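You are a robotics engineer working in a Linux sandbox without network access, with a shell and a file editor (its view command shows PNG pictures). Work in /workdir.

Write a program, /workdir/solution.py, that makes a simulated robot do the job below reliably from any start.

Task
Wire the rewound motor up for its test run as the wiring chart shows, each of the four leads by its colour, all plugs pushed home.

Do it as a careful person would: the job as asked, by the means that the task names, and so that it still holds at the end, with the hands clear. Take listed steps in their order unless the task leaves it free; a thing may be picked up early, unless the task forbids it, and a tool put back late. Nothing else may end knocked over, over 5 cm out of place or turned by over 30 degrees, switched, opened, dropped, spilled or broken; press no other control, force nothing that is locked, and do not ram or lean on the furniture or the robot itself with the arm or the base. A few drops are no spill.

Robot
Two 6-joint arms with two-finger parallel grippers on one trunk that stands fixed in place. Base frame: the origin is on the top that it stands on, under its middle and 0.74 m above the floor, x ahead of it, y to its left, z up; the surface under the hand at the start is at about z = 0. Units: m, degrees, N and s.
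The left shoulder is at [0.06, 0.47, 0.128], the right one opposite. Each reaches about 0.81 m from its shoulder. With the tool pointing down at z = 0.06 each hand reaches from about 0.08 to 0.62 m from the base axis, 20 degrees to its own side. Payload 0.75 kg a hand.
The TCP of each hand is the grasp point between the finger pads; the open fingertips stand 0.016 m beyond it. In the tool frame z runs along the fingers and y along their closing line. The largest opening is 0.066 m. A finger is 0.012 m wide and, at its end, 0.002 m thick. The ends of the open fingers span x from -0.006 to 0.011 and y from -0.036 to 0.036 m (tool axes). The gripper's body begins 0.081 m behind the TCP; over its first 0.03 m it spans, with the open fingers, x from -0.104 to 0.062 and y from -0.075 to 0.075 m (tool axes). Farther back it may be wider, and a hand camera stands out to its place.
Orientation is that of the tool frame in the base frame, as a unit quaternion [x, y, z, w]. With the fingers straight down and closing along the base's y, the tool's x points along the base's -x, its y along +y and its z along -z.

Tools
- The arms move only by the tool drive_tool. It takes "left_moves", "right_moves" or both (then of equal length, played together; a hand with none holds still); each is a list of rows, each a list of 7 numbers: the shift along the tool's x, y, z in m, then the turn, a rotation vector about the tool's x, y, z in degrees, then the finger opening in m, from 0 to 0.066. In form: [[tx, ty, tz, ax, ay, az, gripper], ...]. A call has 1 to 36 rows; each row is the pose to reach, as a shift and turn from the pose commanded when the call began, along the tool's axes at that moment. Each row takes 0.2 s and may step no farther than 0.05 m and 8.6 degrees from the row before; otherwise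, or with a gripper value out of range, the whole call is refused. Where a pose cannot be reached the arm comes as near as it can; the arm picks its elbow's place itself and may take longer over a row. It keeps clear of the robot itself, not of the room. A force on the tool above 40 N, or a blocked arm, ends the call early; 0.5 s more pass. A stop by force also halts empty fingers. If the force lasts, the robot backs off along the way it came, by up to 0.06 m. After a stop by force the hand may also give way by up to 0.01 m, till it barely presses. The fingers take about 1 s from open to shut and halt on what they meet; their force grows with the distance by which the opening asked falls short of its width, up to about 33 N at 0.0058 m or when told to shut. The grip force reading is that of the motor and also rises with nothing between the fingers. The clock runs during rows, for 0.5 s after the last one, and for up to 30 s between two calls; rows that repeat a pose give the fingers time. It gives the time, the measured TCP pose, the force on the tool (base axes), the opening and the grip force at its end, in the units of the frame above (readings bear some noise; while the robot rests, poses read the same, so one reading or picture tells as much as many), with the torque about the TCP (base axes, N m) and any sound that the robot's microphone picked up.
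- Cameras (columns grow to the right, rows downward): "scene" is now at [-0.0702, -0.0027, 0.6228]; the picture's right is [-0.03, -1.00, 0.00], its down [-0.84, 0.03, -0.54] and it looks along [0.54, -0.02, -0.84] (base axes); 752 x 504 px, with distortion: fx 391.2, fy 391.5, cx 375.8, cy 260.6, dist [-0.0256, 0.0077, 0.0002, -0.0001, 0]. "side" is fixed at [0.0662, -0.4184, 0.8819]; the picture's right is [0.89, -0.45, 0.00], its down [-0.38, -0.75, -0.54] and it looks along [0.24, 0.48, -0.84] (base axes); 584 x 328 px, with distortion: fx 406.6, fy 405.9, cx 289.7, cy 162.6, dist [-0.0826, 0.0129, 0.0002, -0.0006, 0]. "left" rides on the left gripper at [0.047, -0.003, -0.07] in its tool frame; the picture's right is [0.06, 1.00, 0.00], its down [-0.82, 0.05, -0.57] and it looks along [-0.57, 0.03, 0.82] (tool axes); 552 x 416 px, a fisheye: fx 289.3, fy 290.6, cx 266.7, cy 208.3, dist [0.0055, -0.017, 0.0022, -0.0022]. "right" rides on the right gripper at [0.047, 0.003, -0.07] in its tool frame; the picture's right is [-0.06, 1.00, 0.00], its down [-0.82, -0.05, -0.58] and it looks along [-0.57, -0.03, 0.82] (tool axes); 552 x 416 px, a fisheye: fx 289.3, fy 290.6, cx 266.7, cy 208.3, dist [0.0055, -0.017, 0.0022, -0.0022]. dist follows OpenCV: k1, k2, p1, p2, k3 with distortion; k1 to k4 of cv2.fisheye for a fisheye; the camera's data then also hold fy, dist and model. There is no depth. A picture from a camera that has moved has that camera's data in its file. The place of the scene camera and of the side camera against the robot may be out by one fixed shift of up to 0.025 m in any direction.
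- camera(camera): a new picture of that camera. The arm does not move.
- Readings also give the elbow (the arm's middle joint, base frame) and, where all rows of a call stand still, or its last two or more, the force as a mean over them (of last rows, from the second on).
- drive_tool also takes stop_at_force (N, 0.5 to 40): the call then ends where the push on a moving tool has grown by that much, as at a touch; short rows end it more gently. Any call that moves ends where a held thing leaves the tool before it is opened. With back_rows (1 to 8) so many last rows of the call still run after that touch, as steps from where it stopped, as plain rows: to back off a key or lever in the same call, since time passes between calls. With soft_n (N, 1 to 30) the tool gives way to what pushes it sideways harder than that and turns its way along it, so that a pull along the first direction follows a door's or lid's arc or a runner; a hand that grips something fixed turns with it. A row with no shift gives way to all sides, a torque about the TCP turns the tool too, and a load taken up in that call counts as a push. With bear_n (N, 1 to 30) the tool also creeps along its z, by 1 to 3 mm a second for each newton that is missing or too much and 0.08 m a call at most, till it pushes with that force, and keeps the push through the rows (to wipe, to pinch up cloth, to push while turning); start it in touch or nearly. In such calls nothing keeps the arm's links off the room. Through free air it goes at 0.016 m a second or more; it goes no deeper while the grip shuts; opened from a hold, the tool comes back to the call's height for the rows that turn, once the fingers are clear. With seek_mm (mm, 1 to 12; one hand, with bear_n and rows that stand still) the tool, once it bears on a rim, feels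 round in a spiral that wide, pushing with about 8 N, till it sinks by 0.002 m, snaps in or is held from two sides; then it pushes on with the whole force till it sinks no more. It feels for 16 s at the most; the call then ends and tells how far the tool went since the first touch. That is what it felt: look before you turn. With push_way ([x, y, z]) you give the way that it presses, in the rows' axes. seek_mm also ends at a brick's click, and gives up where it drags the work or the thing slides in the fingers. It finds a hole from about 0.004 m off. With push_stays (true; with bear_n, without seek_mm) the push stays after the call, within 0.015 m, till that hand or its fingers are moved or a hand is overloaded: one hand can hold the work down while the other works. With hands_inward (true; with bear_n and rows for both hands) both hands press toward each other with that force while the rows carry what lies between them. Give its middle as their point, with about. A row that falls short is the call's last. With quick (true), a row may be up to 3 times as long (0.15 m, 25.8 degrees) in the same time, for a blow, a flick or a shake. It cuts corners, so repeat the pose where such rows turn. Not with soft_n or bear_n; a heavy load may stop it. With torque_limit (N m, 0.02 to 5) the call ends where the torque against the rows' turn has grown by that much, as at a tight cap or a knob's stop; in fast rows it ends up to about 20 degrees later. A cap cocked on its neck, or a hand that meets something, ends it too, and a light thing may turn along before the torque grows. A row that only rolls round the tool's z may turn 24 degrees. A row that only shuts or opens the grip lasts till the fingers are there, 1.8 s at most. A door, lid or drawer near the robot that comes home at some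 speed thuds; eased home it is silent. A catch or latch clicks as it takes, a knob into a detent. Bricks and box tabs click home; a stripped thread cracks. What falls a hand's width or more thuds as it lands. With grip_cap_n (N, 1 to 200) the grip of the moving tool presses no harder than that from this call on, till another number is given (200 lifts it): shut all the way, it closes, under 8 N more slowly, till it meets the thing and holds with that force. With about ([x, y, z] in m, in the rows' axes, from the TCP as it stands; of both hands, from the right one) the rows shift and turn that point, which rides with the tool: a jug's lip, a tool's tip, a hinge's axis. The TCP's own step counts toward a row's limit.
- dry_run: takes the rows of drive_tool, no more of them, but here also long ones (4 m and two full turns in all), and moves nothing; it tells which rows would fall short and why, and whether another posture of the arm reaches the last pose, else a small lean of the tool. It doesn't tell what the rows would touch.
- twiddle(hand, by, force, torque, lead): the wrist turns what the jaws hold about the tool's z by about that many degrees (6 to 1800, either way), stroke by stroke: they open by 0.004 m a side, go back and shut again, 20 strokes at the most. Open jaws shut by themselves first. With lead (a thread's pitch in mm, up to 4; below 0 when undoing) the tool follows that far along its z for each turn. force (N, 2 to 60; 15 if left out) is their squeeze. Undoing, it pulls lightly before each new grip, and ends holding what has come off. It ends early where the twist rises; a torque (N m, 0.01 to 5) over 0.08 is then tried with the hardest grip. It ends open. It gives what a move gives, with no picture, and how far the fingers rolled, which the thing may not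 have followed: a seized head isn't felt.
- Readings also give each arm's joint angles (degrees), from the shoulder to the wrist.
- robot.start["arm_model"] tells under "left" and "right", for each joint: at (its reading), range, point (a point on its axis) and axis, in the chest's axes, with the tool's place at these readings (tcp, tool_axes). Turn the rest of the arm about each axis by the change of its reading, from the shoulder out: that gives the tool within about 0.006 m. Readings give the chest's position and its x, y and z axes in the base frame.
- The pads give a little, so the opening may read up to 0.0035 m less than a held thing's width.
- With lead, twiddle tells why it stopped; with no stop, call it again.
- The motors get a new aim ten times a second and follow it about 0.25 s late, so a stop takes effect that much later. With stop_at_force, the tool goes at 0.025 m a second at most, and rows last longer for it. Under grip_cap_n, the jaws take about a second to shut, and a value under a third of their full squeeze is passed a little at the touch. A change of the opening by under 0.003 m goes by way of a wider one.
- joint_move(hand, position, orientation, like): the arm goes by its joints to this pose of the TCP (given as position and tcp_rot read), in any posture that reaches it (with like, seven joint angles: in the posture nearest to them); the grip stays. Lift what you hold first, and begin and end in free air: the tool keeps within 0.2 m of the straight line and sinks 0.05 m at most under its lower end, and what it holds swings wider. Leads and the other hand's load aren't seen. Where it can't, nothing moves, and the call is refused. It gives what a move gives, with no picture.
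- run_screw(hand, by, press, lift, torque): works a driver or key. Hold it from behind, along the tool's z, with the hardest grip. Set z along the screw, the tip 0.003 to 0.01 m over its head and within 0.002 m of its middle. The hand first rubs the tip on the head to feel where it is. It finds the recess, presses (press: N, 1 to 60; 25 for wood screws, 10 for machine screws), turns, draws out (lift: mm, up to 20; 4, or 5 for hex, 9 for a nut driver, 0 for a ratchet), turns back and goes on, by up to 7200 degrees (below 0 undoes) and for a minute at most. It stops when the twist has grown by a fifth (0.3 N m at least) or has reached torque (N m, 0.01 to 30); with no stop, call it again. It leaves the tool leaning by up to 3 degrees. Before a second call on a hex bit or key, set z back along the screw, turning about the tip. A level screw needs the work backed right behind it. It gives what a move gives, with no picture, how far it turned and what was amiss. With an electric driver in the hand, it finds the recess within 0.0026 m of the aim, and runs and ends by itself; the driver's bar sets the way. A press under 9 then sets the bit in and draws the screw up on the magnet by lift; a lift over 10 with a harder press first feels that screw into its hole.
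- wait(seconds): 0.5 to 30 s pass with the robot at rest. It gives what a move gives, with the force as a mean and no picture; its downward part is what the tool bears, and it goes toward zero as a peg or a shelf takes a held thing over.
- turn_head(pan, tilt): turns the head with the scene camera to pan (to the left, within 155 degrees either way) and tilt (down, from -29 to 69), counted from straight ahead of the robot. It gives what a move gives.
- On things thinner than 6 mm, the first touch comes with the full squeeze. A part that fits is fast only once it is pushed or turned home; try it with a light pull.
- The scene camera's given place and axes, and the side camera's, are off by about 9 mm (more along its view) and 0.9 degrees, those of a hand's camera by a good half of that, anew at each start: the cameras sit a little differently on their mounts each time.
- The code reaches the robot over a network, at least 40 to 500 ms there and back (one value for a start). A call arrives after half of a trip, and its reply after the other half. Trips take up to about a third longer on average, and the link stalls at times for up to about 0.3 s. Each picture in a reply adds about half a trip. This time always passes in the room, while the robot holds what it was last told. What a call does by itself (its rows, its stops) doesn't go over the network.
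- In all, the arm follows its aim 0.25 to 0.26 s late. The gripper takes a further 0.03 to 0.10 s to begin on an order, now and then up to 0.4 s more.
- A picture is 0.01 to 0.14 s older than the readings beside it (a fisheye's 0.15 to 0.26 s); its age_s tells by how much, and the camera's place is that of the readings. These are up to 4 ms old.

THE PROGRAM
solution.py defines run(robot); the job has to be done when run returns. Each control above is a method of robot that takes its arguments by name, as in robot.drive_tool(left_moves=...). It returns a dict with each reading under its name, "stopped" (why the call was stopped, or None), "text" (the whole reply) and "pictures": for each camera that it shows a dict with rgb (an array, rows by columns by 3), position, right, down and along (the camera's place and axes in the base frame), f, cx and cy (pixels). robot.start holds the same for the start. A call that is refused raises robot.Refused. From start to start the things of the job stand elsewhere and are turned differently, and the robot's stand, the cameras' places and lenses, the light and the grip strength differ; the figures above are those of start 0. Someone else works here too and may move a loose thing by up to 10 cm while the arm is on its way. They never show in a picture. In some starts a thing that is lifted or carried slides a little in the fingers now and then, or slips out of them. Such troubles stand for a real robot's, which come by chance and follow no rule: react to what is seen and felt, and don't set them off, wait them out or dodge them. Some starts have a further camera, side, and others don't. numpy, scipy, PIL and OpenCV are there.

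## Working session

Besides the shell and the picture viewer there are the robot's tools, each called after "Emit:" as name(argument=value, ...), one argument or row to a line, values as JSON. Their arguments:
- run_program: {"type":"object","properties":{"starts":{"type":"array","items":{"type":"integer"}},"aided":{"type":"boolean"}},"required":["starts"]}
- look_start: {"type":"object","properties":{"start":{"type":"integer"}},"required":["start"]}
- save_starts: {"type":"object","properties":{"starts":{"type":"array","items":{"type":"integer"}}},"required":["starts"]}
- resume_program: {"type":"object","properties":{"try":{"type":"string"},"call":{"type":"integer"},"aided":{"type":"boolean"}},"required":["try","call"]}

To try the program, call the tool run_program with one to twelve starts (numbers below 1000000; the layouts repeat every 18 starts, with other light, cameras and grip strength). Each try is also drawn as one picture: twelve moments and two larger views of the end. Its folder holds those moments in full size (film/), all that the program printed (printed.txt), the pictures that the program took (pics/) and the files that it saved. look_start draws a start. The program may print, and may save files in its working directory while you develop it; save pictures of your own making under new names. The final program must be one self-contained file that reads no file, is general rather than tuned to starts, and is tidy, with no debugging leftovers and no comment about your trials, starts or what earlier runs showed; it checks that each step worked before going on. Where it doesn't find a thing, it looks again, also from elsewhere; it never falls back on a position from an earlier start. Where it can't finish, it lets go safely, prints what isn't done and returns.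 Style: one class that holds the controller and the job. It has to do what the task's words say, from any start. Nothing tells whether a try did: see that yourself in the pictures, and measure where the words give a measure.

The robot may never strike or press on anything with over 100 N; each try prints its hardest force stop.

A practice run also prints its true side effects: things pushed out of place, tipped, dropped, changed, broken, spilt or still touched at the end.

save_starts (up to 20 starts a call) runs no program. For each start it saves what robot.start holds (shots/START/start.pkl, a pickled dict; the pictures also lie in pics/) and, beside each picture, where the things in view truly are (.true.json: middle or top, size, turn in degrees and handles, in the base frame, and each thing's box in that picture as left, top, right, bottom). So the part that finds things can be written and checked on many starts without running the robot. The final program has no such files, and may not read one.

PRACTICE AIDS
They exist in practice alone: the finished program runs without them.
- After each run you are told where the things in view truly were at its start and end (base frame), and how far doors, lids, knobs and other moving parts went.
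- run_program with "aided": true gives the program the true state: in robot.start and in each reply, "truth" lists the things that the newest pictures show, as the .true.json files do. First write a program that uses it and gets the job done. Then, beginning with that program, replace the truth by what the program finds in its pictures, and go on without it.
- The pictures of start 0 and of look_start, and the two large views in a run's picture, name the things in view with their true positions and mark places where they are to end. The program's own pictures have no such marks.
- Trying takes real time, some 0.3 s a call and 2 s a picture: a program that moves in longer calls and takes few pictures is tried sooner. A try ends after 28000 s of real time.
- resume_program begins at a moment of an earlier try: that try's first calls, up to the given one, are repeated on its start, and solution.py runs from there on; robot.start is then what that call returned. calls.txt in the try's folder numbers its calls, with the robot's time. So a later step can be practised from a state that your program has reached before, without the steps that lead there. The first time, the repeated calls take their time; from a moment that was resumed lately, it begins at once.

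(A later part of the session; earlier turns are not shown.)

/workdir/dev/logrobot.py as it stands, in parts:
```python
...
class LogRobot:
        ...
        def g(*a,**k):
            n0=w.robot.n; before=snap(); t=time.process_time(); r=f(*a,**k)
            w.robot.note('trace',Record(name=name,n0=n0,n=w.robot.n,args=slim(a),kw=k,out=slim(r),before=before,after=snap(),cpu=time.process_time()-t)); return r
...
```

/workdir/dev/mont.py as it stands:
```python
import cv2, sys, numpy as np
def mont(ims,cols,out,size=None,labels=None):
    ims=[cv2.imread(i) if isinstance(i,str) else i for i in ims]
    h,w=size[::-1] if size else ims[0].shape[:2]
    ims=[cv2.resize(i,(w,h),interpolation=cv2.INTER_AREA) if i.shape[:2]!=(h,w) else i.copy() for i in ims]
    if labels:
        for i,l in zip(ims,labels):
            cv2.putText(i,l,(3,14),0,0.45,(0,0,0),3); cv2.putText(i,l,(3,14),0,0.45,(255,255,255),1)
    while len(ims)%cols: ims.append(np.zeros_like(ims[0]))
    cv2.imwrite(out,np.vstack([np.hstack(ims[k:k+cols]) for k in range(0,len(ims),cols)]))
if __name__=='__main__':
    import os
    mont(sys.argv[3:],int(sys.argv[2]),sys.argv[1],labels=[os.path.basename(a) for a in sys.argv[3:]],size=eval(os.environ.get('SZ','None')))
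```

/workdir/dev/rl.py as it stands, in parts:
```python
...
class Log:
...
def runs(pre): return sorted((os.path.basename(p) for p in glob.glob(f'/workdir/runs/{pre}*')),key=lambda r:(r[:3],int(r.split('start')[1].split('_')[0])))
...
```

Emit:
run_program(
  starts=[112,113,114,115,116,117,5404,27005,81006,180007,360008,720009],
  aided=false,
)

```text
start 112: the program ran to its end; ended at 551 s after 396 calls; force stops 0; side effects: none; picture: runs/026_start112/film.png
truly, at the start (base frame, m): red test lead middle [0.28, 0.311, 0.004]; red test plug middle [0.172, 0.323, 0.006], turned -88.0 degrees; red test plug middle [0.175, 0.282, 0.006], turned -85.0 degrees; black test lead middle [0.347, 0.36, 0.003]; black test plug middle [0.259, 0.432, 0.006], turned -122.0 degrees; black test plug middle [0.255, 0.397, 0.006], turned -127.0 degrees; yellow test lead middle [0.303, -0.319, 0.003]; yellow test plug middle [0.195, -0.33, 0.006], turned -73.0 degrees; yellow test plug middle [0.207, -0.37, 0.006], turned -73.0 degrees; blue test lead middle [0.171, -0.158, 0.003]; blue test plug middle [0.098, -0.096, 0.006], turned -70.0 degrees; blue test plug middle [0.112, -0.135, 0.006], turned -70.0 degrees; wiring chart middle [0.571, -0.007, 0.133], turned -90.0 degrees
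truly, at the end (base frame, m): red test lead middle [0.262, 0.126, 0.098]; red test plug middle [0.235, 0.211, 0.052], turned -91.0 degrees; red test plug middle [0.222, 0.048, 0.052], turned -32.0 degrees; black test lead middle [0.259, 0.122, 0.14]; black test plug middle [0.222, 0.084, 0.052], turned -150.0 degrees; black test plug middle [0.235, 0.169, 0.052], turned -99.0 degrees; yellow test lead middle [0.255, -0.048, 0.136]; yellow test plug middle [0.233, -0.109, 0.052], turned -84.0 degrees; yellow test plug middle [0.222, 0.012, 0.052], turned 5.0 degrees; blue test lead middle [0.214, -0.111, 0.061]; blue test plug middle [0.233, -0.151, 0.052], turned -82.0 degrees; blue test plug middle [0.222, -0.024, 0.052], turned -64.0 degrees; slot insulator middle [0.181, 0.556, 0.028], turned 0.0 degrees; knurled lock nut middle [0.265, 0.58, 0.007], turned -90.0 degrees; slot insulator middle [0.181, 0.59, 0.028], turned 0.0 degrees; slot insulator middle [0.181, 0.624, 0.028], turned 0.0 degrees
All four leads are wired as the chart shows, and all plugs are home.

start 113: the program ran to its end; ended at 504 s after 392 calls; force stops 0; side effects: none; picture: runs/026_start113/film.png
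truly, at the start (base frame, m): red test lead middle [0.281, 0.315, 0.003]; red test plug middle [0.173, 0.325, 0.006], turned -84.0 degrees; red test plug middle [0.177, 0.283, 0.006], turned -84.0 degrees; black test lead middle [0.327, 0.423, 0.003]; black test plug middle [0.218, 0.424, 0.006], turned -80.0 degrees; black test plug middle [0.226, 0.383, 0.006], turned -80.0 degrees; yellow test lead middle [0.402, -0.435, 0.003]; yellow test plug middle [0.328, -0.356, 0.006], turned -126.0 degrees; yellow test plug middle [0.303, -0.389, 0.006], turned -126.0 degrees; blue test lead middle [0.334, -0.204, 0.003]; blue test plug middle [0.224, -0.198, 0.006], turned -74.0 degrees; blue test plug middle [0.236, -0.238, 0.006], turned -74.0 degrees; wiring chart middle [0.614, -0.029, 0.133], turned -90.0 degrees
truly, at the end (base frame, m): red test lead middle [0.312, 0.126, 0.118]; red test plug middle [0.272, 0.048, 0.052], turned -161.0 degrees; red test plug middle [0.285, 0.211, 0.052], turned -95.0 degrees; black test lead middle [0.309, 0.123, 0.141]; black test plug middle [0.272, 0.084, 0.052], turned -147.0 degrees; black test plug middle [0.285, 0.169, 0.052], turned -96.0 degrees; yellow test lead middle [0.305, -0.048, 0.135]; yellow test plug middle [0.283, -0.109, 0.052], turned -80.0 degrees; yellow test plug middle [0.272, 0.012, 0.052], turned -10.0 degrees; blue test lead middle [0.301, -0.083, 0.135]; blue test plug middle [0.283, -0.151, 0.052], turned -87.0 degrees; blue test plug middle [0.272, -0.024, 0.052], turned -19.0 degrees; slot insulator middle [0.231, 0.556, 0.028], turned 0.0 degrees; knurled lock nut middle [0.315, 0.58, 0.007], turned -90.0 degrees; black shaft collar middle [0.315, 0.65, 0.01], turned -90.0 degrees; insulator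 peg board middle [0.23, 0.658, 0.012], turned -90.0 degrees
All four leads are wired as the chart shows, and all plugs are home.

start 114: the program ran to its end; ended at 624 s after 430 calls; force stops 0; side effects: none; picture: runs/026_start114/film.png
truly, at the start (base frame, m): red test lead middle [0.413, 0.247, 0.003]; red test plug middle [0.334, 0.319, 0.006], turned -126.0 degrees; red test plug middle [0.31, 0.285, 0.006], turned -126.0 degrees; black test lead middle [0.347, 0.415, 0.003]; black test plug middle [0.24, 0.427, 0.006], turned -85.0 degrees; black test plug middle [0.243, 0.386, 0.006], turned -85.0 degrees; yellow test lead middle [0.469, -0.358, 0.003]; yellow test plug middle [0.369, -0.317, 0.006], turned -101.0 degrees; yellow test plug middle [0.361, -0.358, 0.006], turned -101.0 degrees; blue test lead middle [0.297, -0.239, 0.003]; blue test plug middle [0.221, -0.162, 0.006], turned -124.0 degrees; blue test plug middle [0.197, -0.197, 0.006], turned -124.0 degrees; wiring chart middle [0.613, 0.024, 0.133], turned -89.0 degrees
truly, at the end (base frame, m): red test lead middle [0.312, 0.127, 0.102]; red test plug middle [0.285, 0.211, 0.052], turned -97.0 degrees; red test plug middle [0.272, 0.048, 0.052], turned -16.0 degrees; black test lead middle [0.311, 0.123, 0.139]; black test plug middle [0.272, 0.084, 0.052], turned -148.0 degrees; black test plug middle [0.285, 0.169, 0.052], turned -100.0 degrees; yellow test lead middle [0.309, -0.047, 0.133]; yellow test plug middle [0.283, -0.109, 0.052], turned -80.0 degrees; yellow test plug middle [0.272, 0.012, 0.052], turned -10.0 degrees; blue test lead middle [0.313, -0.087, 0.118]; blue test plug middle [0.272, -0.024, 0.052], turned -154.0 degrees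; blue test plug middle [0.283, -0.151, 0.052], turned -100.0 degrees; slot insulator middle [0.231, 0.556, 0.028], turned 0.0 degrees; slot insulator middle [0.231, 0.59, 0.028], turned 0.0 degrees; knurled lock nut middle [0.315, 0.58, 0.007], turned -90.0 degrees; slot insulator middle [0.231, 0.624, 0.028], turned 0.0 degrees
All four leads are wired as the chart shows, and all plugs are home.

start 115: the program ran to its end; ended at 805 s after 546 calls; force stops 0; side effects: none; picture: runs/026_start115/film.png
truly, at the start (base frame, m): red test lead middle [0.224, 0.237, 0.004]; red test plug middle [0.156, 0.228, 0.006], turned -118.0 degrees; red test plug middle [0.136, 0.191, 0.006], turned -118.0 degrees; black test lead middle [0.314, 0.31, 0.003]; black test plug middle [0.208, 0.288, 0.006], turned -67.0 degrees; black test plug middle [0.225, 0.249, 0.006], turned -67.0 degrees; yellow test lead middle [0.438, -0.281, 0.003]; yellow test plug middle [0.341, -0.331, 0.006], turned -52.0 degrees; yellow test plug middle [0.367, -0.364, 0.006], turned -52.0 degrees; blue test lead middle [0.382, -0.225, 0.003]; blue test plug middle [0.286, -0.227, 0.006], turned -56.0 degrees; blue test plug middle [0.309, -0.262, 0.006], turned -56.0 degrees; wiring chart middle [0.613, -0.027, 0.133], turned -90.0 degrees
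truly, at the end (base frame, m): red test lead middle [0.26, 0.152, 0.066]; red test plug middle [0.285, 0.211, 0.052], turned -91.0 degrees; red test plug middle [0.272, 0.048, 0.052], turned -83.0 degrees; black test lead middle [0.325, 0.129, 0.119]; black test plug middle [0.285, 0.169, 0.052], turned -81.0 degrees; black test plug middle [0.272, 0.084, 0.052], turned 21.0 degrees; yellow test lead middle [0.307, -0.047, 0.135]; yellow test plug middle [0.283, -0.109, 0.052], turned -81.0 degrees; yellow test plug middle [0.272, 0.012, 0.052], turned -13.0 degrees; blue test lead middle [0.278, -0.129, 0.099]; blue test plug middle [0.272, -0.024, 0.052], turned -139.0 degrees; blue test plug middle [0.283, -0.151, 0.052], turned -91.0 degrees; slot insulator middle [0.231, 0.556, 0.028], turned 0.0 degrees; slot insulator middle [0.231, 0.59, 0.028], turned 0.0 degrees; knurled lock nut middle [0.315, 0.58, 0.007], turned -90.0 degrees; slot insulator middle [0.231, 0.624, 0.028], turned 0.0 degrees
All four leads are wired as the chart shows, and all plugs are home.

start 116: the program ran to its end; ended at 836 s after 464 calls; force stops 0; side effects: none; picture: runs/026_start116/film.png
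truly, at the start (base frame, m): red test lead middle [0.418, 0.331, 0.003]; red test plug middle [0.311, 0.317, 0.006], turned -71.0 degrees; red test plug middle [0.323, 0.277, 0.006], turned -72.0 degrees; black test lead middle [0.278, 0.313, 0.003]; black test plug middle [0.172, 0.331, 0.006], turned -88.0 degrees; black test plug middle [0.173, 0.289, 0.006], turned -88.0 degrees; yellow test lead middle [0.399, -0.353, 0.003]; yellow test plug middle [0.302, -0.305, 0.006], turned -106.0 degrees; yellow test plug middle [0.29, -0.345, 0.006], turned -106.0 degrees; blue test lead middle [0.223, -0.263, 0.003]; blue test plug middle [0.146, -0.187, 0.006], turned -123.0 degrees; blue test plug middle [0.123, -0.222, 0.006], turned -123.0 degrees; wiring chart middle [0.562, 0.015, 0.133], turned -89.0 degrees
truly, at the end (base frame, m): red test lead middle [0.266, 0.129, 0.093]; red test plug middle [0.235, 0.211, 0.052], turned -102.0 degrees; red test plug middle [0.222, 0.048, 0.052], turned -40.0 degrees; black test lead middle [0.271, 0.132, 0.129]; black test plug middle [0.235, 0.169, 0.052], turned -99.0 degrees; black test plug middle [0.222, 0.084, 0.052], turned -77.0 degrees; yellow test lead middle [0.272, -0.044, 0.117]; yellow test plug middle [0.233, -0.109, 0.052], turned -82.0 degrees; yellow test plug middle [0.222, 0.012, 0.052], turned -25.0 degrees; blue test lead middle [0.265, -0.086, 0.11]; blue test plug middle [0.222, -0.024, 0.052], turned -144.0 degrees; blue test plug middle [0.233, -0.151, 0.052], turned -86.0 degrees; slot insulator middle [0.181, 0.556, 0.028], turned 0.0 degrees; knurled lock nut middle [0.265, 0.58, 0.007], turned -90.0 degrees; slot insulator middle [0.181, 0.59, 0.028], turned 0.0 degrees; slot insulator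 middle [0.181, 0.624, 0.028], turned 0.0 degrees
All four leads are wired as the chart shows, and all plugs are home.

start 117: the program ran to its end; ended at 675 s after 495 calls; force stops 0; side effects: none; picture: runs/026_start117/film.png
truly, at the start (base frame, m): red test lead middle [0.425, 0.264, 0.003]; red test plug middle [0.324, 0.302, 0.006], turned -99.0 degrees; red test plug middle [0.317, 0.261, 0.006], turned -99.0 degrees; black test lead middle [0.276, 0.327, 0.003]; black test plug middle [0.185, 0.359, 0.006], turned -118.0 degrees; black test plug middle [0.165, 0.322, 0.006], turned -118.0 degrees; yellow test lead middle [0.459, -0.4, 0.003]; yellow test plug middle [0.384, -0.322, 0.006], turned -125.0 degrees; yellow test plug middle [0.36, -0.356, 0.006], turned -125.0 degrees; blue test lead middle [0.289, -0.201, 0.003]; blue test plug middle [0.179, -0.19, 0.006], turned -72.0 degrees; blue test plug middle [0.192, -0.23, 0.006], turned -72.0 degrees; wiring chart middle [0.609, 0.036, 0.133], turned -90.0 degrees; slot insulator middle [0.231, 0.556, 0.028], turned 0.0 degrees
truly, at the end (base frame, m): red test lead middle [0.316, 0.128, 0.095]; red test plug middle [0.285, 0.211, 0.052], turned -88.0 degrees; red test plug middle [0.272, 0.048, 0.052], turned 29.0 degrees; black test lead middle [0.284, 0.116, 0.147]; black test plug middle [0.272, 0.084, 0.052], turned -109.0 degrees; black test plug middle [0.285, 0.169, 0.052], turned -95.0 degrees; yellow test lead middle [0.308, -0.047, 0.134]; yellow test plug middle [0.283, -0.109, 0.052], turned -84.0 degrees; yellow test plug middle [0.272, 0.012, 0.052], turned -12.0 degrees; blue test lead middle [0.304, -0.083, 0.134]; blue test plug middle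 [0.283, -0.151, 0.052], turned -78.0 degrees; blue test plug middle [0.272, -0.024, 0.052], turned -55.0 degrees; slot insulator middle [0.231, 0.556, 0.028], turned 0.0 degrees; slot insulator middle [0.231, 0.59, 0.028], turned 0.0 degrees; knurled lock nut middle [0.315, 0.58, 0.007], turned -90.0 degrees; slot insulator middle [0.231, 0.624, 0.028], turned 0.0 degrees
All four leads are wired as the chart shows, and all plugs are home.

start 5404: the program ran to its end; ended at 487 s after 377 calls; force stops 0; side effects: none; picture: runs/026_start5404/film.png
truly, at the start (base frame, m): red test lead middle [0.28, 0.311, 0.004]; red test plug middle [0.172, 0.323, 0.006], turned -88.0 degrees; red test plug middle [0.175, 0.282, 0.006], turned -85.0 degrees; black test lead middle [0.347, 0.36, 0.003]; black test plug middle [0.259, 0.432, 0.006], turned -122.0 degrees; black test plug middle [0.255, 0.397, 0.006], turned -127.0 degrees; yellow test lead middle [0.303, -0.319, 0.003]; yellow test plug middle [0.195, -0.33, 0.006], turned -73.0 degrees; yellow test plug middle [0.207, -0.37, 0.006], turned -73.0 degrees; blue test lead middle [0.171, -0.158, 0.003]; blue test plug middle [0.098, -0.096, 0.006], turned -70.0 degrees; blue test plug middle [0.112, -0.135, 0.006], turned -70.0 degrees; wiring chart middle [0.571, -0.007, 0.133], turned -90.0 degrees
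truly, at the end (base frame, m): red test lead middle [0.265, 0.125, 0.096]; red test plug middle [0.235, 0.211, 0.052], turned -94.0 degrees; red test plug middle [0.222, 0.048, 0.052], turned 10.0 degrees; black test lead middle [0.261, 0.123, 0.14]; black test plug middle [0.222, 0.084, 0.052], turned -154.0 degrees; black test plug middle [0.235, 0.169, 0.052], turned -93.0 degrees; yellow test lead middle [0.256, -0.047, 0.135]; yellow test plug middle [0.233, -0.109, 0.052], turned -81.0 degrees; yellow test plug middle [0.222, 0.012, 0.052], turned 4.0 degrees; blue test lead middle [0.212, -0.111, 0.059]; blue test plug middle [0.233, -0.151, 0.052], turned -84.0 degrees; blue test plug middle [0.222, -0.024, 0.052], turned -81.0 degrees; slot insulator middle [0.181, 0.556, 0.028], turned 0.0 degrees
All four leads are wired as the chart shows, and all plugs are home.

start 27005: the program ran to its end; ended at 487 s after 367 calls; force stops 0; side effects: none; picture: runs/026_start27005/film.png
truly, at the start (base frame, m): red test lead middle [0.281, 0.315, 0.003]; red test plug middle [0.173, 0.325, 0.006], turned -84.0 degrees; red test plug middle [0.177, 0.283, 0.006], turned -84.0 degrees; black test lead middle [0.327, 0.423, 0.003]; black test plug middle [0.218, 0.424, 0.006], turned -80.0 degrees; black test plug middle [0.226, 0.383, 0.006], turned -80.0 degrees; yellow test lead middle [0.402, -0.435, 0.003]; yellow test plug middle [0.328, -0.356, 0.006], turned -126.0 degrees; yellow test plug middle [0.303, -0.389, 0.006], turned -126.0 degrees; blue test lead middle [0.334, -0.204, 0.003]; blue test plug middle [0.224, -0.198, 0.006], turned -74.0 degrees; blue test plug middle [0.236, -0.238, 0.006], turned -74.0 degrees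; wiring chart middle [0.614, -0.029, 0.133], turned -90.0 degrees; slot insulator middle [0.231, 0.556, 0.028], turned 0.0 degrees
truly, at the end (base frame, m): red test lead middle [0.312, 0.126, 0.118]; red test plug middle [0.272, 0.048, 0.052], turned -162.0 degrees; red test plug middle [0.285, 0.211, 0.052], turned -97.0 degrees; black test lead middle [0.309, 0.124, 0.141]; black test plug middle [0.272, 0.084, 0.052], turned -149.0 degrees; black test plug middle [0.285, 0.169, 0.052], turned -96.0 degrees; yellow test lead middle [0.305, -0.047, 0.135]; yellow test plug middle [0.283, -0.109, 0.052], turned -83.0 degrees; yellow test plug middle [0.272, 0.012, 0.052], turned -13.0 degrees; blue test lead middle [0.309, -0.084, 0.131]; blue test plug middle [0.283, -0.151, 0.052], turned -80.0 degrees; blue test plug middle [0.272, -0.024, 0.052], turned -54.0 degrees; slot insulator middle [0.231, 0.556, 0.028], turned 0.0 degrees; slot insulator middle [0.231, 0.59, 0.028], turned 0.0 degrees; knurled lock nut middle [0.315, 0.58, 0.007], turned -90.0 degrees; slot insulator middle [0.231, 0.624, 0.028], turned 0.0 degrees
All four leads are wired as the chart shows, and all plugs are home.

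start 81006: the program ran to its end; ended at 578 s after 420 calls; force stops 0; side effects: none; picture: runs/026_start81006/film.png
truly, at the start (base frame, m): red test lead middle [0.413, 0.247, 0.003]; red test plug middle [0.334, 0.319, 0.006], turned -126.0 degrees; red test plug middle [0.31, 0.285, 0.006], turned -126.0 degrees; black test lead middle [0.347, 0.415, 0.003]; black test plug middle [0.24, 0.427, 0.006], turned -85.0 degrees; black test plug middle [0.243, 0.386, 0.006], turned -85.0 degrees; yellow test lead middle [0.469, -0.358, 0.003]; yellow test plug middle [0.369, -0.317, 0.006], turned -101.0 degrees; yellow test plug middle [0.361, -0.358, 0.006], turned -101.0 degrees; blue test lead middle [0.297, -0.239, 0.003]; blue test plug middle [0.221, -0.162, 0.006], turned -124.0 degrees; blue test plug middle [0.198, -0.197, 0.006], turned -124.0 degrees; wiring chart middle [0.613, 0.025, 0.133], turned -89.0 degrees
truly, at the end (base frame, m): red test lead middle [0.312, 0.127, 0.103]; red test plug middle [0.285, 0.211, 0.052], turned -98.0 degrees; red test plug middle [0.272, 0.048, 0.052], turned -21.0 degrees; black test lead middle [0.306, 0.123, 0.142]; black test plug middle [0.272, 0.084, 0.052], turned -143.0 degrees; black test plug middle [0.285, 0.169, 0.052], turned -97.0 degrees; yellow test lead middle [0.308, -0.047, 0.134]; yellow test plug middle [0.283, -0.109, 0.052], turned -78.0 degrees; yellow test plug middle [0.272, 0.012, 0.052], turned -48.0 degrees; blue test lead middle [0.31, -0.089, 0.122]; blue test plug middle [0.272, -0.024, 0.052], turned -124.0 degrees; blue test plug middle [0.283, -0.151, 0.052], turned -96.0 degrees; slot insulator middle [0.231, 0.556, 0.028], turned 0.0 degrees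; insulator peg board middle [0.23, 0.658, 0.012], turned -90.0 degrees
All four leads are wired as the chart shows, and all plugs are home.

start 180007: the program ran to its end; ended at 919 s after 566 calls; force stops 0; side effects: none; picture: runs/026_start180007/film.png
truly, at the start (base frame, m): red test lead middle [0.224, 0.237, 0.004]; red test plug middle [0.156, 0.228, 0.006], turned -118.0 degrees; red test plug middle [0.136, 0.191, 0.006], turned -118.0 degrees; black test lead middle [0.314, 0.311, 0.003]; black test plug middle [0.208, 0.288, 0.006], turned -67.0 degrees; black test plug middle [0.225, 0.249, 0.006], turned -67.0 degrees; yellow test lead middle [0.438, -0.281, 0.003]; yellow test plug middle [0.341, -0.331, 0.006], turned -52.0 degrees; yellow test plug middle [0.367, -0.364, 0.006], turned -52.0 degrees; blue test lead middle [0.382, -0.225, 0.003]; blue test plug middle [0.286, -0.227, 0.006], turned -56.0 degrees; blue test plug middle [0.309, -0.262, 0.006], turned -56.0 degrees; wiring chart middle [0.613, -0.027, 0.133], turned -90.0 degrees
truly, at the end (base frame, m): red test lead middle [0.259, 0.151, 0.066]; red test plug middle [0.285, 0.211, 0.052], turned -92.0 degrees; red test plug middle [0.272, 0.048, 0.052], turned -76.0 degrees; black test lead middle [0.321, 0.121, 0.126]; black test plug middle [0.285, 0.169, 0.052], turned -86.0 degrees; black test plug middle [0.272, 0.084, 0.052], turned 20.0 degrees; yellow test lead middle [0.306, -0.047, 0.134]; yellow test plug middle [0.283, -0.109, 0.052], turned -83.0 degrees; yellow test plug middle [0.272, 0.012, 0.052], turned -6.0 degrees; blue test lead middle [0.257, -0.096, 0.108]; blue test plug middle [0.272, -0.024, 0.052], turned 150.0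 degrees; blue test plug middle [0.283, -0.151, 0.052], turned -87.0 degrees; insulator peg board middle [0.23, 0.658, 0.012], turned -90.0 degrees
All four leads are wired as the chart shows, and all plugs are home.

start 360008: the program ran to its end; ended at 487 s after 402 calls; force stops 0; side effects: none; picture: runs/026_start360008/film.png
truly, at the start (base frame, m): red test lead middle [0.418, 0.331, 0.003]; red test plug middle [0.311, 0.317, 0.006], turned -71.0 degrees; red test plug middle [0.323, 0.277, 0.006], turned -72.0 degrees; black test lead middle [0.278, 0.313, 0.003]; black test plug middle [0.172, 0.331, 0.006], turned -88.0 degrees; black test plug middle [0.173, 0.289, 0.006], turned -88.0 degrees; yellow test lead middle [0.399, -0.353, 0.003]; yellow test plug middle [0.302, -0.305, 0.006], turned -106.0 degrees; yellow test plug middle [0.29, -0.345, 0.006], turned -106.0 degrees; blue test lead middle [0.223, -0.263, 0.003]; blue test plug middle [0.146, -0.187, 0.006], turned -123.0 degrees; blue test plug middle [0.123, -0.222, 0.006], turned -123.0 degrees; wiring chart middle [0.562, 0.015, 0.133], turned -89.0 degrees
truly, at the end (base frame, m): red test lead middle [0.195, 0.124, 0.067]; red test plug middle [0.235, 0.211, 0.053], turned -97.0 degrees; red test plug middle [0.222, 0.048, 0.053], turned -14.0 degrees; black test lead middle [0.271, 0.126, 0.128]; black test plug middle [0.235, 0.169, 0.052], turned -94.0 degrees; black test plug middle [0.222, 0.084, 0.052], turned -55.0 degrees; yellow test lead middle [0.271, -0.043, 0.117]; yellow test plug middle [0.233, -0.109, 0.052], turned -85.0 degrees; yellow test plug middle [0.222, 0.012, 0.052], turned -15.0 degrees; blue test lead middle [0.265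, -0.086, 0.11]; blue test plug middle [0.222, -0.024, 0.052], turned -147.0 degrees; blue test plug middle [0.233, -0.151, 0.052], turned -89.0 degrees; slot insulator middle [0.181, 0.556, 0.028], turned 0.0 degrees; knurled lock nut middle [0.265, 0.58, 0.007], turned -90.0 degrees; slot insulator middle [0.181, 0.59, 0.028], turned 0.0 degrees; slot insulator middle [0.181, 0.624, 0.028], turned 0.0 degrees
All four leads are wired as the chart shows, and all plugs are home.

start 720009: the program ran to its end; ended at 555 s after 418 calls; force stops 0; side effects: none; picture: runs/026_start720009/film.png
truly, at the start (base frame, m): red test lead middle [0.425, 0.264, 0.003]; red test plug middle [0.324, 0.302, 0.006], turned -99.0 degrees; red test plug middle [0.317, 0.261, 0.006], turned -99.0 degrees; black test lead middle [0.276, 0.327, 0.003]; black test plug middle [0.185, 0.359, 0.006], turned -118.0 degrees; black test plug middle [0.165, 0.322, 0.006], turned -118.0 degrees; yellow test lead middle [0.459, -0.4, 0.003]; yellow test plug middle [0.384, -0.322, 0.006], turned -125.0 degrees; yellow test plug middle [0.36, -0.356, 0.006], turned -125.0 degrees; blue test lead middle [0.289, -0.201, 0.003]; blue test plug middle [0.179, -0.19, 0.006], turned -72.0 degrees; blue test plug middle [0.192, -0.23, 0.006], turned -72.0 degrees; wiring chart middle [0.609, 0.036, 0.133], turned -90.0 degrees
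truly, at the end (base frame, m): red test lead middle [0.306, 0.127, 0.127]; red test plug middle [0.272, 0.048, 0.052], turned -142.0 degrees; red test plug middle [0.285, 0.211, 0.052], turned -114.0 degrees; black test lead middle [0.273, 0.12, 0.148]; black test plug middle [0.272, 0.084, 0.052], turned -84.0 degrees; black test plug middle [0.285, 0.169, 0.052], turned -99.0 degrees; yellow test lead middle [0.307, -0.047, 0.134]; yellow test plug middle [0.283, -0.109, 0.052], turned -83.0 degrees; yellow test plug middle [0.272, 0.012, 0.052], turned -11.0 degrees; blue test lead middle [0.263, -0.118, 0.063]; blue test plug middle [0.283, -0.151, 0.052], turned -80.0 degrees; blue test plug middle [0.272, -0.024, 0.052], turned -73.0 degrees; knurled lock nut middle [0.315, 0.58, 0.007], turned -90.0 degrees; slot insulator middle [0.231, 0.624, 0.028], turned 0.0 degrees; slot insulator middle [0.231, 0.658, 0.028], turned 0.0 degrees; black shaft collar middle [0.315, 0.65, 0.01], turned -90.0 degrees
All four leads are wired as the chart shows, and all plugs are home.
```

```bash
cd /workdir/dev; cat rl.py | head -60; cat t47.py; cat pics.py; ls ../runs/026_start360008/pics | grep png | tail -14; head -c 600 ../runs/026_start360008/pics/$(ls ../runs/026_start360008/pics | grep json | tail -1)
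```

```text
import sys; sys.path.insert(0,'/workdir/dev'); sys.path.insert(0,'/workdir')
from logrobot import load
from solution import *
from mont import mont
import pickle,glob,os,time
np.set_printoptions(precision=1,suppress=True,linewidth=220)
def P(p): return f"{p.place*1e3} y{bearing(-p.axis):.0f} d{np.degrees(np.arcsin(-p.axis[2])):.0f} s{p.score:.2f} a{getattr(p,'agree',np.zeros(1)).mean():.2f}" if p else 'None'
def H(p): return f"{p.place*1e3} l{np.degrees(np.arctan2(p.axis[0],p.axis[2])):.1f} a{getattr(p,'agree',np.zeros(1))[-11:].sum():.0f}" if p else 'None'
def S(s): return f"{np.r_[s[:3]*1e3,s[3:]]}"
class Log:
    def __init__(s,run):
        s.run=run; L=load(f'/workdir/runs/{run}/log.pkl'); s.calls=[l for l in L if l[0]!='note']
        s.notes=[l for l in L if l[0]=='note']; s.tr=[l[2][1] for l in s.notes if l[2][0]=='trace']
        s.lids=([{}]+[l[2][1] for l in s.notes if l[2][0]=='lids'])[-1]
    def find(s,name,n=None): return [t for t in s.tr if t.name==name and (n is None or t.n==n)]
    def w(s,t,after=False):
        w=Wiring(Record(start=s.calls[0][2],note=lambda*a:None)); vars(w).update(pickle.loads(t.after if after else t.before)); w.lids=s.lids; return w
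    def arm(s,w,name): return w.arms[name=='right']
    def view(s,n):
        t=[t for t in s.tr if t.name=='look' and t.n<=n][-1]; w=s.w(t,True); arm=s.arm(w,t.args[0])
        v=make_view(s.calls[t.n][2]['pictures'][arm.name]); vars(v).update(vars(t.out)); v.fingers=finger_mask(v,arm.mount,v.opening); return w,arm,v
    def truth(s,n,colour):
        while not s.calls[n][2].get('truth'): n-=1
        return [t for t in s.calls[n][2]['truth'] if colour+' test plug' in str(t.get('name',t))]
def runs(pre): return sorted((os.path.basename(p) for p in glob.glob(f'/workdir/runs/{pre}*')),key=lambda r:(r[:3],int(r.split('start')[1].split('_')[0])))
def bgr(v): return np.ascontiguousarray(np.clip(v.rgb,0,255).astype(np.uint8)[...,::-1])
from rl import *
from t25 import true_socket
run=sys.argv[1]; g=Log(run); sock=(sys.argv[2],sys.argv[3]); ts=true_socket(run,sock); last=None
B={t.n:t for t in g.find('bear')}
for a,b in zip(map(int,sys.argv[4::2]),map(int,sys.argv[5::2])):
  for n in range(a,min(b+1,len(g.calls))):
    c=g.calls[n]; s=''
    if c[0]=='camera' and c[2].get('truth'):
        L=g.truth(n,sock[1])
        if L: tr=min(L,key=lambda x:np.linalg.norm(x['centre']-ts)); s=f"true {(tr['centre']-ts)*1e3} tilt {tr['tilt']}"
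    if n in B: s+=f" f{B[n].out[1]:.0f} z{(B[n].args[2][2]+B[n].out[0][2])*1e3:.1f}"
    if c[2].get('heard'): s+=' '+str(c[2]['heard'])
    if s: print(n,s,end=' |')
  print()
import sys; sys.path.insert(0,'/workdir/dev')
from logrobot import load
from mont import mont
import numpy as np, os
def calls(run): return [l for l in load(f'/workdir/runs/{run}/log.pkl') if l[0]!='note']
if __name__=='__main__':
    ims=[];lab=[]
    for a in sys.argv[3:]:
        if '_' in a: L=calls(a); run=a; continue
        n=int(a)
        while L[n][0]!='camera': n-=1
        p=list(L[n][2]['pictures'].values())[0]; ims.append(np.ascontiguousarray(np.asarray(p['rgb'])[...,::-1])); lab.append(f'{run} {n}')
    mont(ims,int(sys.argv[2]),sys.argv[1],labels=lab,size=eval(os.environ.get('SZ','None')))
379_right.png
381_right.png
389_right.png
392_right.png
394_right.png
427_right.png
430_right.png
432_right.png
434_right.png
436_right.png
439_left.png
441_left.png
443_left.png
445_left.png
{"position": [0.0808, 0.2543, 0.1206], "right": [0.2512, 0.9666, -0.05], "down": [0.2895, -0.0257, 0.9569], "along": [0.9237, -0.2548, -0.2863], "f": 289.3, "cx": 266.7, "cy": 208.3, "fy": 290.6, "dist": [0.0055, -0.017, 0.0022, -0.0022], "model": "fisheye", "age_s": 0.235}
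```

View /workdir/runs/026_start360008/film.png

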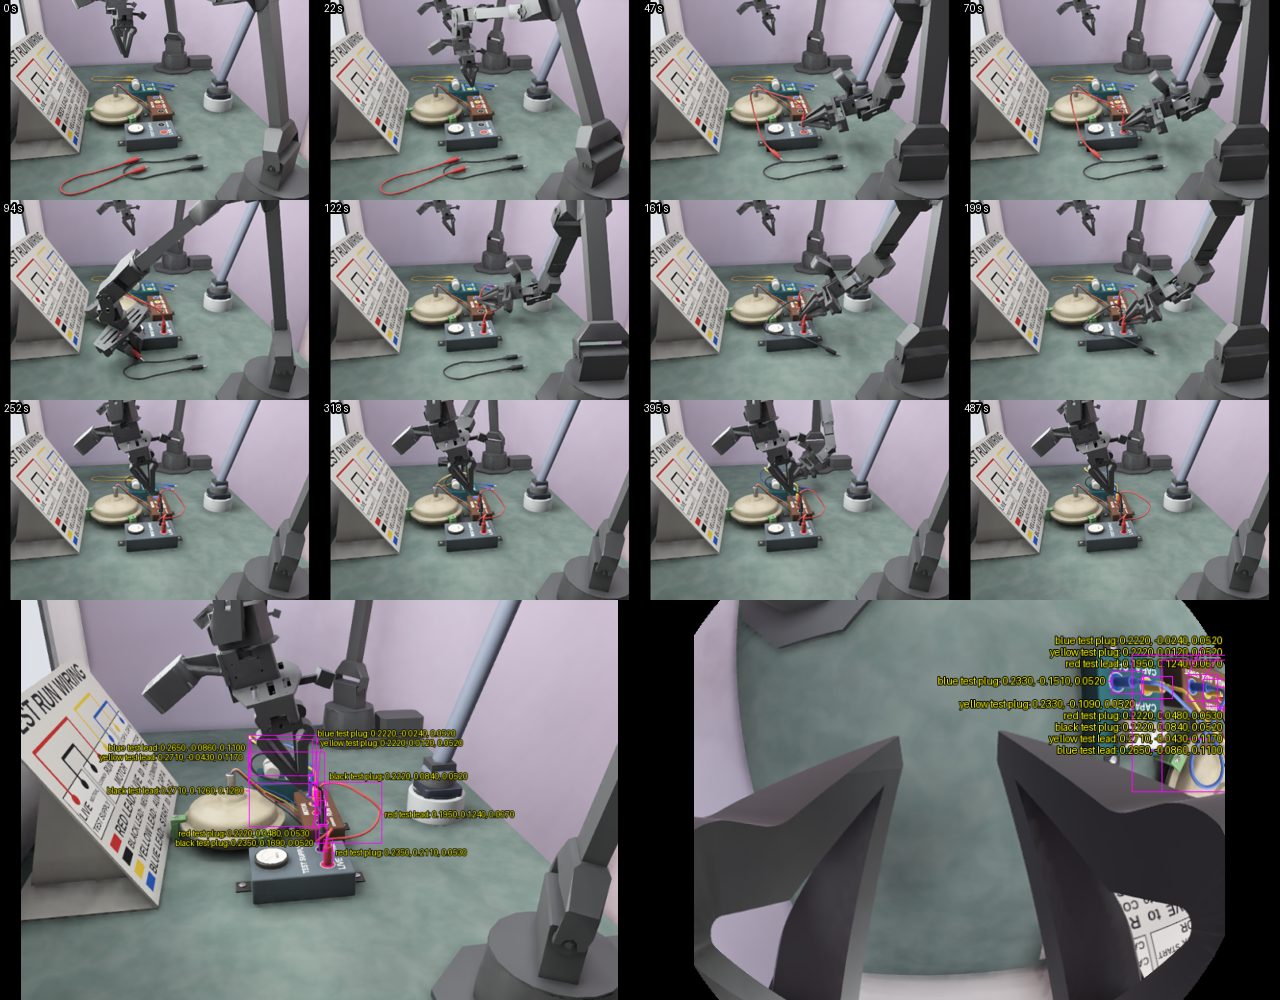

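```bash
cd /workdir/dev; cat > t60.py <<'EOF'
from rl import *
from collections import Counter
for run in runs('024')+runs('017'):
    try: g=Log(run)
    except Exception as e: print(run,'x'); continue
    out=[]
    snaps=[(n,str(c[2].get('heard'))) for n,c in enumerate(g.calls) if c[2].get('heard')]
    seen={}
    for n,c in enumerate(g.calls):
        if c[0]!='camera': continue
        for t in c[2].get('truth') or []:
            if 'test plug' in str(t.get('name','')):
                z=t['centre'][2]
                if 0.05<z<0.06 and abs(t['centre'][1])<0.26:
                    key=(t['name'].split()[0],round(t['centre'][1]/0.004))
                    L=seen.setdefault(key,[])
                    if not L or L[-1][1]!=round(z*1e3,1): L.append((n,round(z*1e3,1)))
    odd={k:[(a,float(b)) for a,b in v] for k,v in seen.items() if any(52.4<z<54.5 for _,z in v)}
    if odd: print(run,odd,'\n    ',[(n,s[:12]) for n,s in snaps])
EOF
timeout 560 python3 t60.py 2>&1 | cut -c1-420
```

```text
024_start75 {('red', 65): [(76, 54.0)]} 
     [(55, 'snap'), (113, 'snap'), (216, 'snap'), (274, 'snap'), (311, 'snap'), (388, 'snap'), (427, 'snap'), (463, 'snap')]
```

```bash
cd /workdir/dev; ls ../runs/*/log.pkl | wc -l; sed -i "s/for run in runs('024')+runs('017'):/for run in [r for r in runs('0') if r[:3] not in ('024','017','025','026') and os.path.exists('\/workdir\/runs\/'+r+'\/log.pkl')]:/" t60.py; timeout 560 python3 t60.py 2>&1 | cut -c1-420; grep -v "drive_tool$\|camera$" ../runs/026_start360008/calls.txt | head
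```

```text
67
Traceback (most recent call last):
  File "/workdir/dev/t60.py", line 7, in <module>
    snaps=[(n,str(c[2].get('heard'))) for n,c in enumerate(g.calls) if c[2].get('heard')]
                                                                       ^^^^^^^^
AttributeError: 'tuple' object has no attribute 'get'
```

```bash
cd /workdir; awk '{printf "%s:%s%s ", $1,$2,substr($4,1,1)}' runs/026_start360008/calls.txt | cut -c1-1900; echo; ls runs/026_start360008/pics | grep png | tr '\n' ' '; cat dev/main_res.py; cat dev/mont.py
```

```text
1:1.6d 2:3.4d 3:3.4c 4:3.5c 5:5.4d 6:5.4c 7:6.0c 8:10.2d 9:10.3c 10:10.6c 11:13.7d 12:13.8c 13:14.1c 14:16.5d 15:18.9d 16:19.0c 17:21.2d 18:21.3c 19:22.3d 20:24.9d 21:25.0c 22:27.8d 23:27.9c 24:29.3d 25:29.4c 26:30.6d 27:31.8d 28:32.7d 29:33.5d 30:34.5d 31:35.9d 32:35.9c 33:41.8d 34:43.0d 35:43.1c 36:45.0d 37:45.1c 38:46.3d 39:47.2d 40:48.2d 41:49.2d 42:50.2d 43:51.1d 44:52.1d 45:53.1d 46:54.1d 47:55.0d 48:56.0d 49:57.0d 50:57.8d 51:58.8d 52:59.7d 53:60.7d 54:61.7d 55:62.6d 56:63.6d 57:64.6d 58:65.6d 59:66.5d 60:67.5d 61:68.5d 62:69.5d 63:70.4d 64:71.4d 65:72.4d 66:73.4d 67:74.3d 68:75.3d 69:76.9d 70:79.1d 71:79.2c 72:83.5d 73:83.6c 74:87.3d 75:87.4c 76:89.3d 77:89.3c 78:90.8d 79:91.6d 80:92.7d 81:93.6d 82:94.4d 83:95.4d 84:96.8d 85:96.8c 86:102.8d 87:105.4d 88:105.5c 89:107.6d 90:107.6c 91:108.9d 92:109.8d 93:110.8d 94:111.8d 95:112.8d 96:113.7d 97:114.7d 98:115.7d 99:116.7d 100:117.6d 101:118.6d 102:119.6d 103:120.5d 104:121.5d 105:122.5d 106:123.5d 107:124.5d 108:125.4d 109:126.4d 110:127.4d 111:128.8d 112:130.4d 113:133.4d 114:133.5c 115:137.0d 116:137.1c 117:139.4d 118:139.4c 119:140.6d 120:140.7c 121:141.6d 122:142.8d 123:143.8d 124:144.6d 125:145.3d 126:146.3d 127:147.7d 128:147.8c 129:152.7d 130:152.7c 131:154.7d 132:154.7c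 133:156.0d 134:157.0d 135:157.9d 136:158.9d 137:159.9d 138:160.9d 139:161.8d 140:162.8d 141:163.8d 142:164.8d 143:165.7d 144:166.7d 145:167.7d 146:168.7d 147:169.7d 148:170.6d 149:171.6d 150:172.6d 151:173.6d 152:174.5d 153:175.5d 154:176.5d 155:178.0d 156:179.2d 157:179.3c 158:182.2d 159:182.2c 160:186.2d 161:186.3c 162:187.9d 163:188.7d 164:189.5d 165:190.7d 166:191.6d 167:192.6d 168:193.6d 169:194.5d 170:195.5d 171:196.5d 172:197.5d 173:198.8d 174:200.4d 175:202.0d 176:202.1c 177:206.4d 178:206.7c 179:209.8d 180:209.8c 181:211.2d 182:211.3c 183:212.3d 184:213.5d 185:214.5d 186:215.3d 187:216.1d 188:217.0d 189:218.4d 190:218.5c 191:224.4d

000_left.png 000_right.png 000_scene.png 000_side.png 003_left.png 004_right.png 007_left.png 008_right.png 010_left.png 011_right.png 014_left.png 015_right.png 019_left.png 021_left.png 025_left.png 028_left.png 030_left.png 038_left.png 042_left.png 044_left.png 084_left.png 087_left.png 089_left.png 092_left.png 101_left.png 105_left.png 107_left.png 135_left.png 138_left.png 140_left.png 142_left.png 151_left.png 154_left.png 156_left.png 184_left.png 186_left.png 188_left.png 205_left.png 207_left.png 210_left.png 212_left.png 220_left.png 224_left.png 226_left.png 247_left.png 251_right.png 253_right.png 255_right.png 264_right.png 268_right.png 270_right.png 291_right.png 294_right.png 297_right.png 299_right.png 308_right.png 311_right.png 313_right.png 332_right.png 335_right.png 337_right.png 339_right.png 347_right.png 351_right.png 353_right.png 375_right.png 377_right.png 379_right.png 381_right.png 389_right.png 392_right.png 394_right.png 427_right.png 430_right.png 432_right.png 434_right.png 436_right.png 439_left.png 441_left.png 443_left.png 445_left.png 

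def run(robot):
    import sys,os; sys.path.insert(0,'/workdir/dev')
    from resume import resume
    s=int(os.getcwd().split('start')[1].split('_')[0])
    r,n={64:('017_start64',191),66:('017_start66',59),43:('016_start43',132)}[s]
    w,args,tr=resume(robot,Wiring,r,n,'press_home')
    print(w.secure(*args),w.sounds)
import cv2, sys, numpy as np
def mont(ims,cols,out,size=None,labels=None):
    ims=[cv2.imread(i) if isinstance(i,str) else i for i in ims]
    h,w=size[::-1] if size else ims[0].shape[:2]
    ims=[cv2.resize(i,(w,h),interpolation=cv2.INTER_AREA) if i.shape[:2]!=(h,w) else i.copy() for i in ims]
    if labels:
        for i,l in zip(ims,labels):
            cv2.putText(i,l,(3,14),0,0.45,(0,0,0),3); cv2.putText(i,l,(3,14),0,0.45,(255,255,255),1)
    while len(ims)%cols: ims.append(np.zeros_like(ims[0]))
    cv2.imwrite(out,np.vstack([np.hstack(ims[k:k+cols]) for k in range(0,len(ims),cols)]))
if __name__=='__main__':
    import os
    mont(sys.argv[3:],int(sys.argv[2]),sys.argv[1],labels=[os.path.basename(a) for a in sys.argv[3:]],size=eval(os.environ.get('SZ','None')))
```

```bash
cd /workdir/dev; sed -i "s/if c\[2\].get('heard')\]/if isinstance(c[2],dict) and c[2].get('heard')]/" t60.py; timeout 560 python3 t60.py 2>&1 | cut -c1-420
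```

```text
007_start5 {('red', 53): [(2, 58.0), (4, 57.0), (6, 52.0), (16, 54.0), (18, 59.0), (24, 53.0)]} 
     [(5, 'snap'), (19, 'pop'), (23, 'snap')]
010_start16 {('yellow', -27): [(228, 54.0)]} 
     [(44, 'snap'), (74, 'snap'), (165, 'snap'), (194, 'snap'), (247, 'snap'), (336, 'snap'), (361, 'snap')]
014_start22 {('red', 53): [(73, 58.0), (77, 53.0)]} 
     [(76, 'snap')]
015_start0 {('yellow', 3): [(370, 53.0), (389, 52.0)]} 
     [(139, 'snap'), (191, 'snap'), (227, 'snap'), (264, 'snap'), (304, 'snap'), (366, 'snap'), (419, 'snap'), (506, 'snap')]
```

```bash
cd /workdir; cmp solution.py /tmp/solution_025.py && cp solution.py dev/final_025.py && printf 'def run(robot):\n    print(robot.start["t"], "heard:", robot.start.get("heard"))\n' > solution.py
```

```text
(no output)
```

Emit:
resume_program(
  try="026_start360008",
  call=66,
)

```text
start 360008: the program ran to its end; ended at 73 s after 0 calls; force stops 0; side effects: tw red lead a is still touched; picture: runs/027_start360008/film.png
truly, at the start (base frame, m): red test lead middle [0.418, 0.331, 0.003]; red test plug middle [0.311, 0.317, 0.006], turned -71.0 degrees; red test plug middle [0.323, 0.277, 0.006], turned -72.0 degrees; black test lead middle [0.278, 0.313, 0.003]; black test plug middle [0.172, 0.331, 0.006], turned -88.0 degrees; black test plug middle [0.173, 0.289, 0.006], turned -88.0 degrees; yellow test lead middle [0.399, -0.353, 0.003]; yellow test plug middle [0.302, -0.305, 0.006], turned -106.0 degrees; yellow test plug middle [0.29, -0.345, 0.006], turned -106.0 degrees; blue test lead middle [0.223, -0.263, 0.003]; blue test plug middle [0.146, -0.187, 0.006], turned -123.0 degrees; blue test plug middle [0.123, -0.222, 0.006], turned -123.0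 degrees; wiring chart middle [0.562, 0.015, 0.133], turned -89.0 degrees
truly, at the end (base frame, m): red test lead middle [0.325, 0.197, 0.102]; red test plug middle [0.236, 0.211, 0.052], turned -98.0 degrees; red test plug middle [0.315, 0.264, 0.011], turned 3.0 degrees; black test lead middle [0.278, 0.314, 0.003]; black test plug middle [0.172, 0.331, 0.006], turned -88.0 degrees; black test plug middle [0.173, 0.289, 0.006], turned -88.0 degrees; yellow test lead middle [0.399, -0.353, 0.003]; yellow test plug middle [0.302, -0.305, 0.006], turned -106.0 degrees; yellow test plug middle [0.29, -0.345, 0.006], turned -106.0 degrees; blue test lead middle [0.223, -0.263, 0.003]; blue test plug middle [0.146, -0.187, 0.006], turned -123.0 degrees; blue test plug middle [0.123, -0.222, 0.006], turned -123.0 degrees; slot insulator middle [0.181, 0.556, 0.028], turned 0.0 degrees; knurled lock nut middle [0.265, 0.58, 0.007], turned -90.0 degrees; slot insulator middle [0.181, 0.59, 0.028], turned 0.0 degrees; wiring chart middle [0.562, 0.015, 0.133], turned -89.0 degrees
73.4 heard: None
```

Emit:
resume_program(
  try="026_start360008",
  call=108,
)

```text
start 360008: the program ran to its end; ended at 125 s after 0 calls; force stops 0; side effects: tw red lead b is still touched; tw red lead is still touched; picture: runs/028_start360008/film.png
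truly, at the start (base frame, m): red test lead middle [0.418, 0.331, 0.003]; red test plug middle [0.311, 0.317, 0.006], turned -71.0 degrees; red test plug middle [0.323, 0.277, 0.006], turned -72.0 degrees; black test lead middle [0.278, 0.313, 0.003]; black test plug middle [0.172, 0.331, 0.006], turned -88.0 degrees; black test plug middle [0.173, 0.289, 0.006], turned -88.0 degrees; yellow test lead middle [0.399, -0.353, 0.003]; yellow test plug middle [0.302, -0.305, 0.006], turned -106.0 degrees; yellow test plug middle [0.29, -0.345, 0.006], turned -106.0 degrees; blue test lead middle [0.223, -0.263, 0.003]; blue test plug middle [0.146, -0.187, 0.006], turned -123.0 degrees; blue test plug middle [0.123, -0.222, 0.006], turned -123.0 degrees; wiring chart middle [0.562, 0.015, 0.133], turned -89.0 degrees
truly, at the end (base frame, m): red test lead middle [0.184, 0.094, 0.071]; red test plug middle [0.235, 0.21, 0.052], turned -97.0 degrees; red test plug middle [0.221, 0.048, 0.053], turned 16.0 degrees; black test lead middle [0.278, 0.314, 0.003]; black test plug middle [0.172, 0.331, 0.006], turned -88.0 degrees; black test plug middle [0.173, 0.289, 0.006], turned -88.0 degrees; yellow test lead middle [0.399, -0.353, 0.003]; yellow test plug middle [0.302, -0.305, 0.006], turned -106.0 degrees; yellow test plug middle [0.29, -0.345, 0.006], turned -106.0 degrees; blue test lead middle [0.223, -0.263, 0.003]; blue test plug middle [0.146, -0.187, 0.006], turned -123.0 degrees; blue test plug middle [0.123, -0.222, 0.006], turned -123.0 degrees; wiring chart middle [0.562, 0.015, 0.133], turned -89.0 degrees
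125.4 heard: snap
```

```bash
cd /workdir; cp dev/final_025.py solution.py; tail -3 solution.py
```

```text
def run(robot):
    Wiring(robot).work()
```

```bash
cd /workdir; printf 'def run(robot):\n    print(robot.start["t"], "heard:", robot.start.get("heard"), robot.start["left_force"])\n' > solution.py
```

```text
(no output)
```

Emit:
resume_program(
  try="026_start360008",
  call=68,
)

```text
start 360008: the program ran to its end; ended at 75 s after 0 calls; force stops 0; side effects: none; picture: runs/029_start360008/film.png
truly, at the start (base frame, m): red test lead middle [0.418, 0.331, 0.003]; red test plug middle [0.311, 0.317, 0.006], turned -71.0 degrees; red test plug middle [0.323, 0.277, 0.006], turned -72.0 degrees; black test lead middle [0.278, 0.313, 0.003]; black test plug middle [0.172, 0.331, 0.006], turned -88.0 degrees; black test plug middle [0.173, 0.289, 0.006], turned -88.0 degrees; yellow test lead middle [0.399, -0.353, 0.003]; yellow test plug middle [0.302, -0.305, 0.006], turned -106.0 degrees; yellow test plug middle [0.29, -0.345, 0.006], turned -106.0 degrees; blue test lead middle [0.223, -0.263, 0.003]; blue test plug middle [0.146, -0.187, 0.006], turned -123.0 degrees; blue test plug middle [0.123, -0.222, 0.006], turned -123.0 degrees; wiring chart middle [0.562, 0.015, 0.133], turned -89.0 degrees
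truly, at the end (base frame, m): red test lead middle [0.325, 0.198, 0.102]; red test plug middle [0.236, 0.211, 0.052], turned -98.0 degrees; red test plug middle [0.315, 0.264, 0.011], turned 3.0 degrees; black test lead middle [0.278, 0.314, 0.003]; black test plug middle [0.172, 0.331, 0.006], turned -88.0 degrees; black test plug middle [0.173, 0.289, 0.006], turned -88.0 degrees; yellow test lead middle [0.399, -0.353, 0.003]; yellow test plug middle [0.302, -0.305, 0.006], turned -106.0 degrees; yellow test plug middle [0.29, -0.345, 0.006], turned -106.0 degrees; blue test lead middle [0.223, -0.263, 0.003]; blue test plug middle [0.146, -0.187, 0.006], turned -123.0 degrees; blue test plug middle [0.123, -0.222, 0.006], turned -123.0 degrees; slot insulator middle [0.181, 0.556, 0.028], turned 0.0 degrees; knurled lock nut middle [0.265, 0.58, 0.007], turned -90.0 degrees; slot insulator middle [0.181, 0.59, 0.028], turned 0.0 degrees; wiring chart middle [0.562, 0.015, 0.133], turned -89.0 degrees
75.3 heard: None [0.4, 2.9, 2.5]
```

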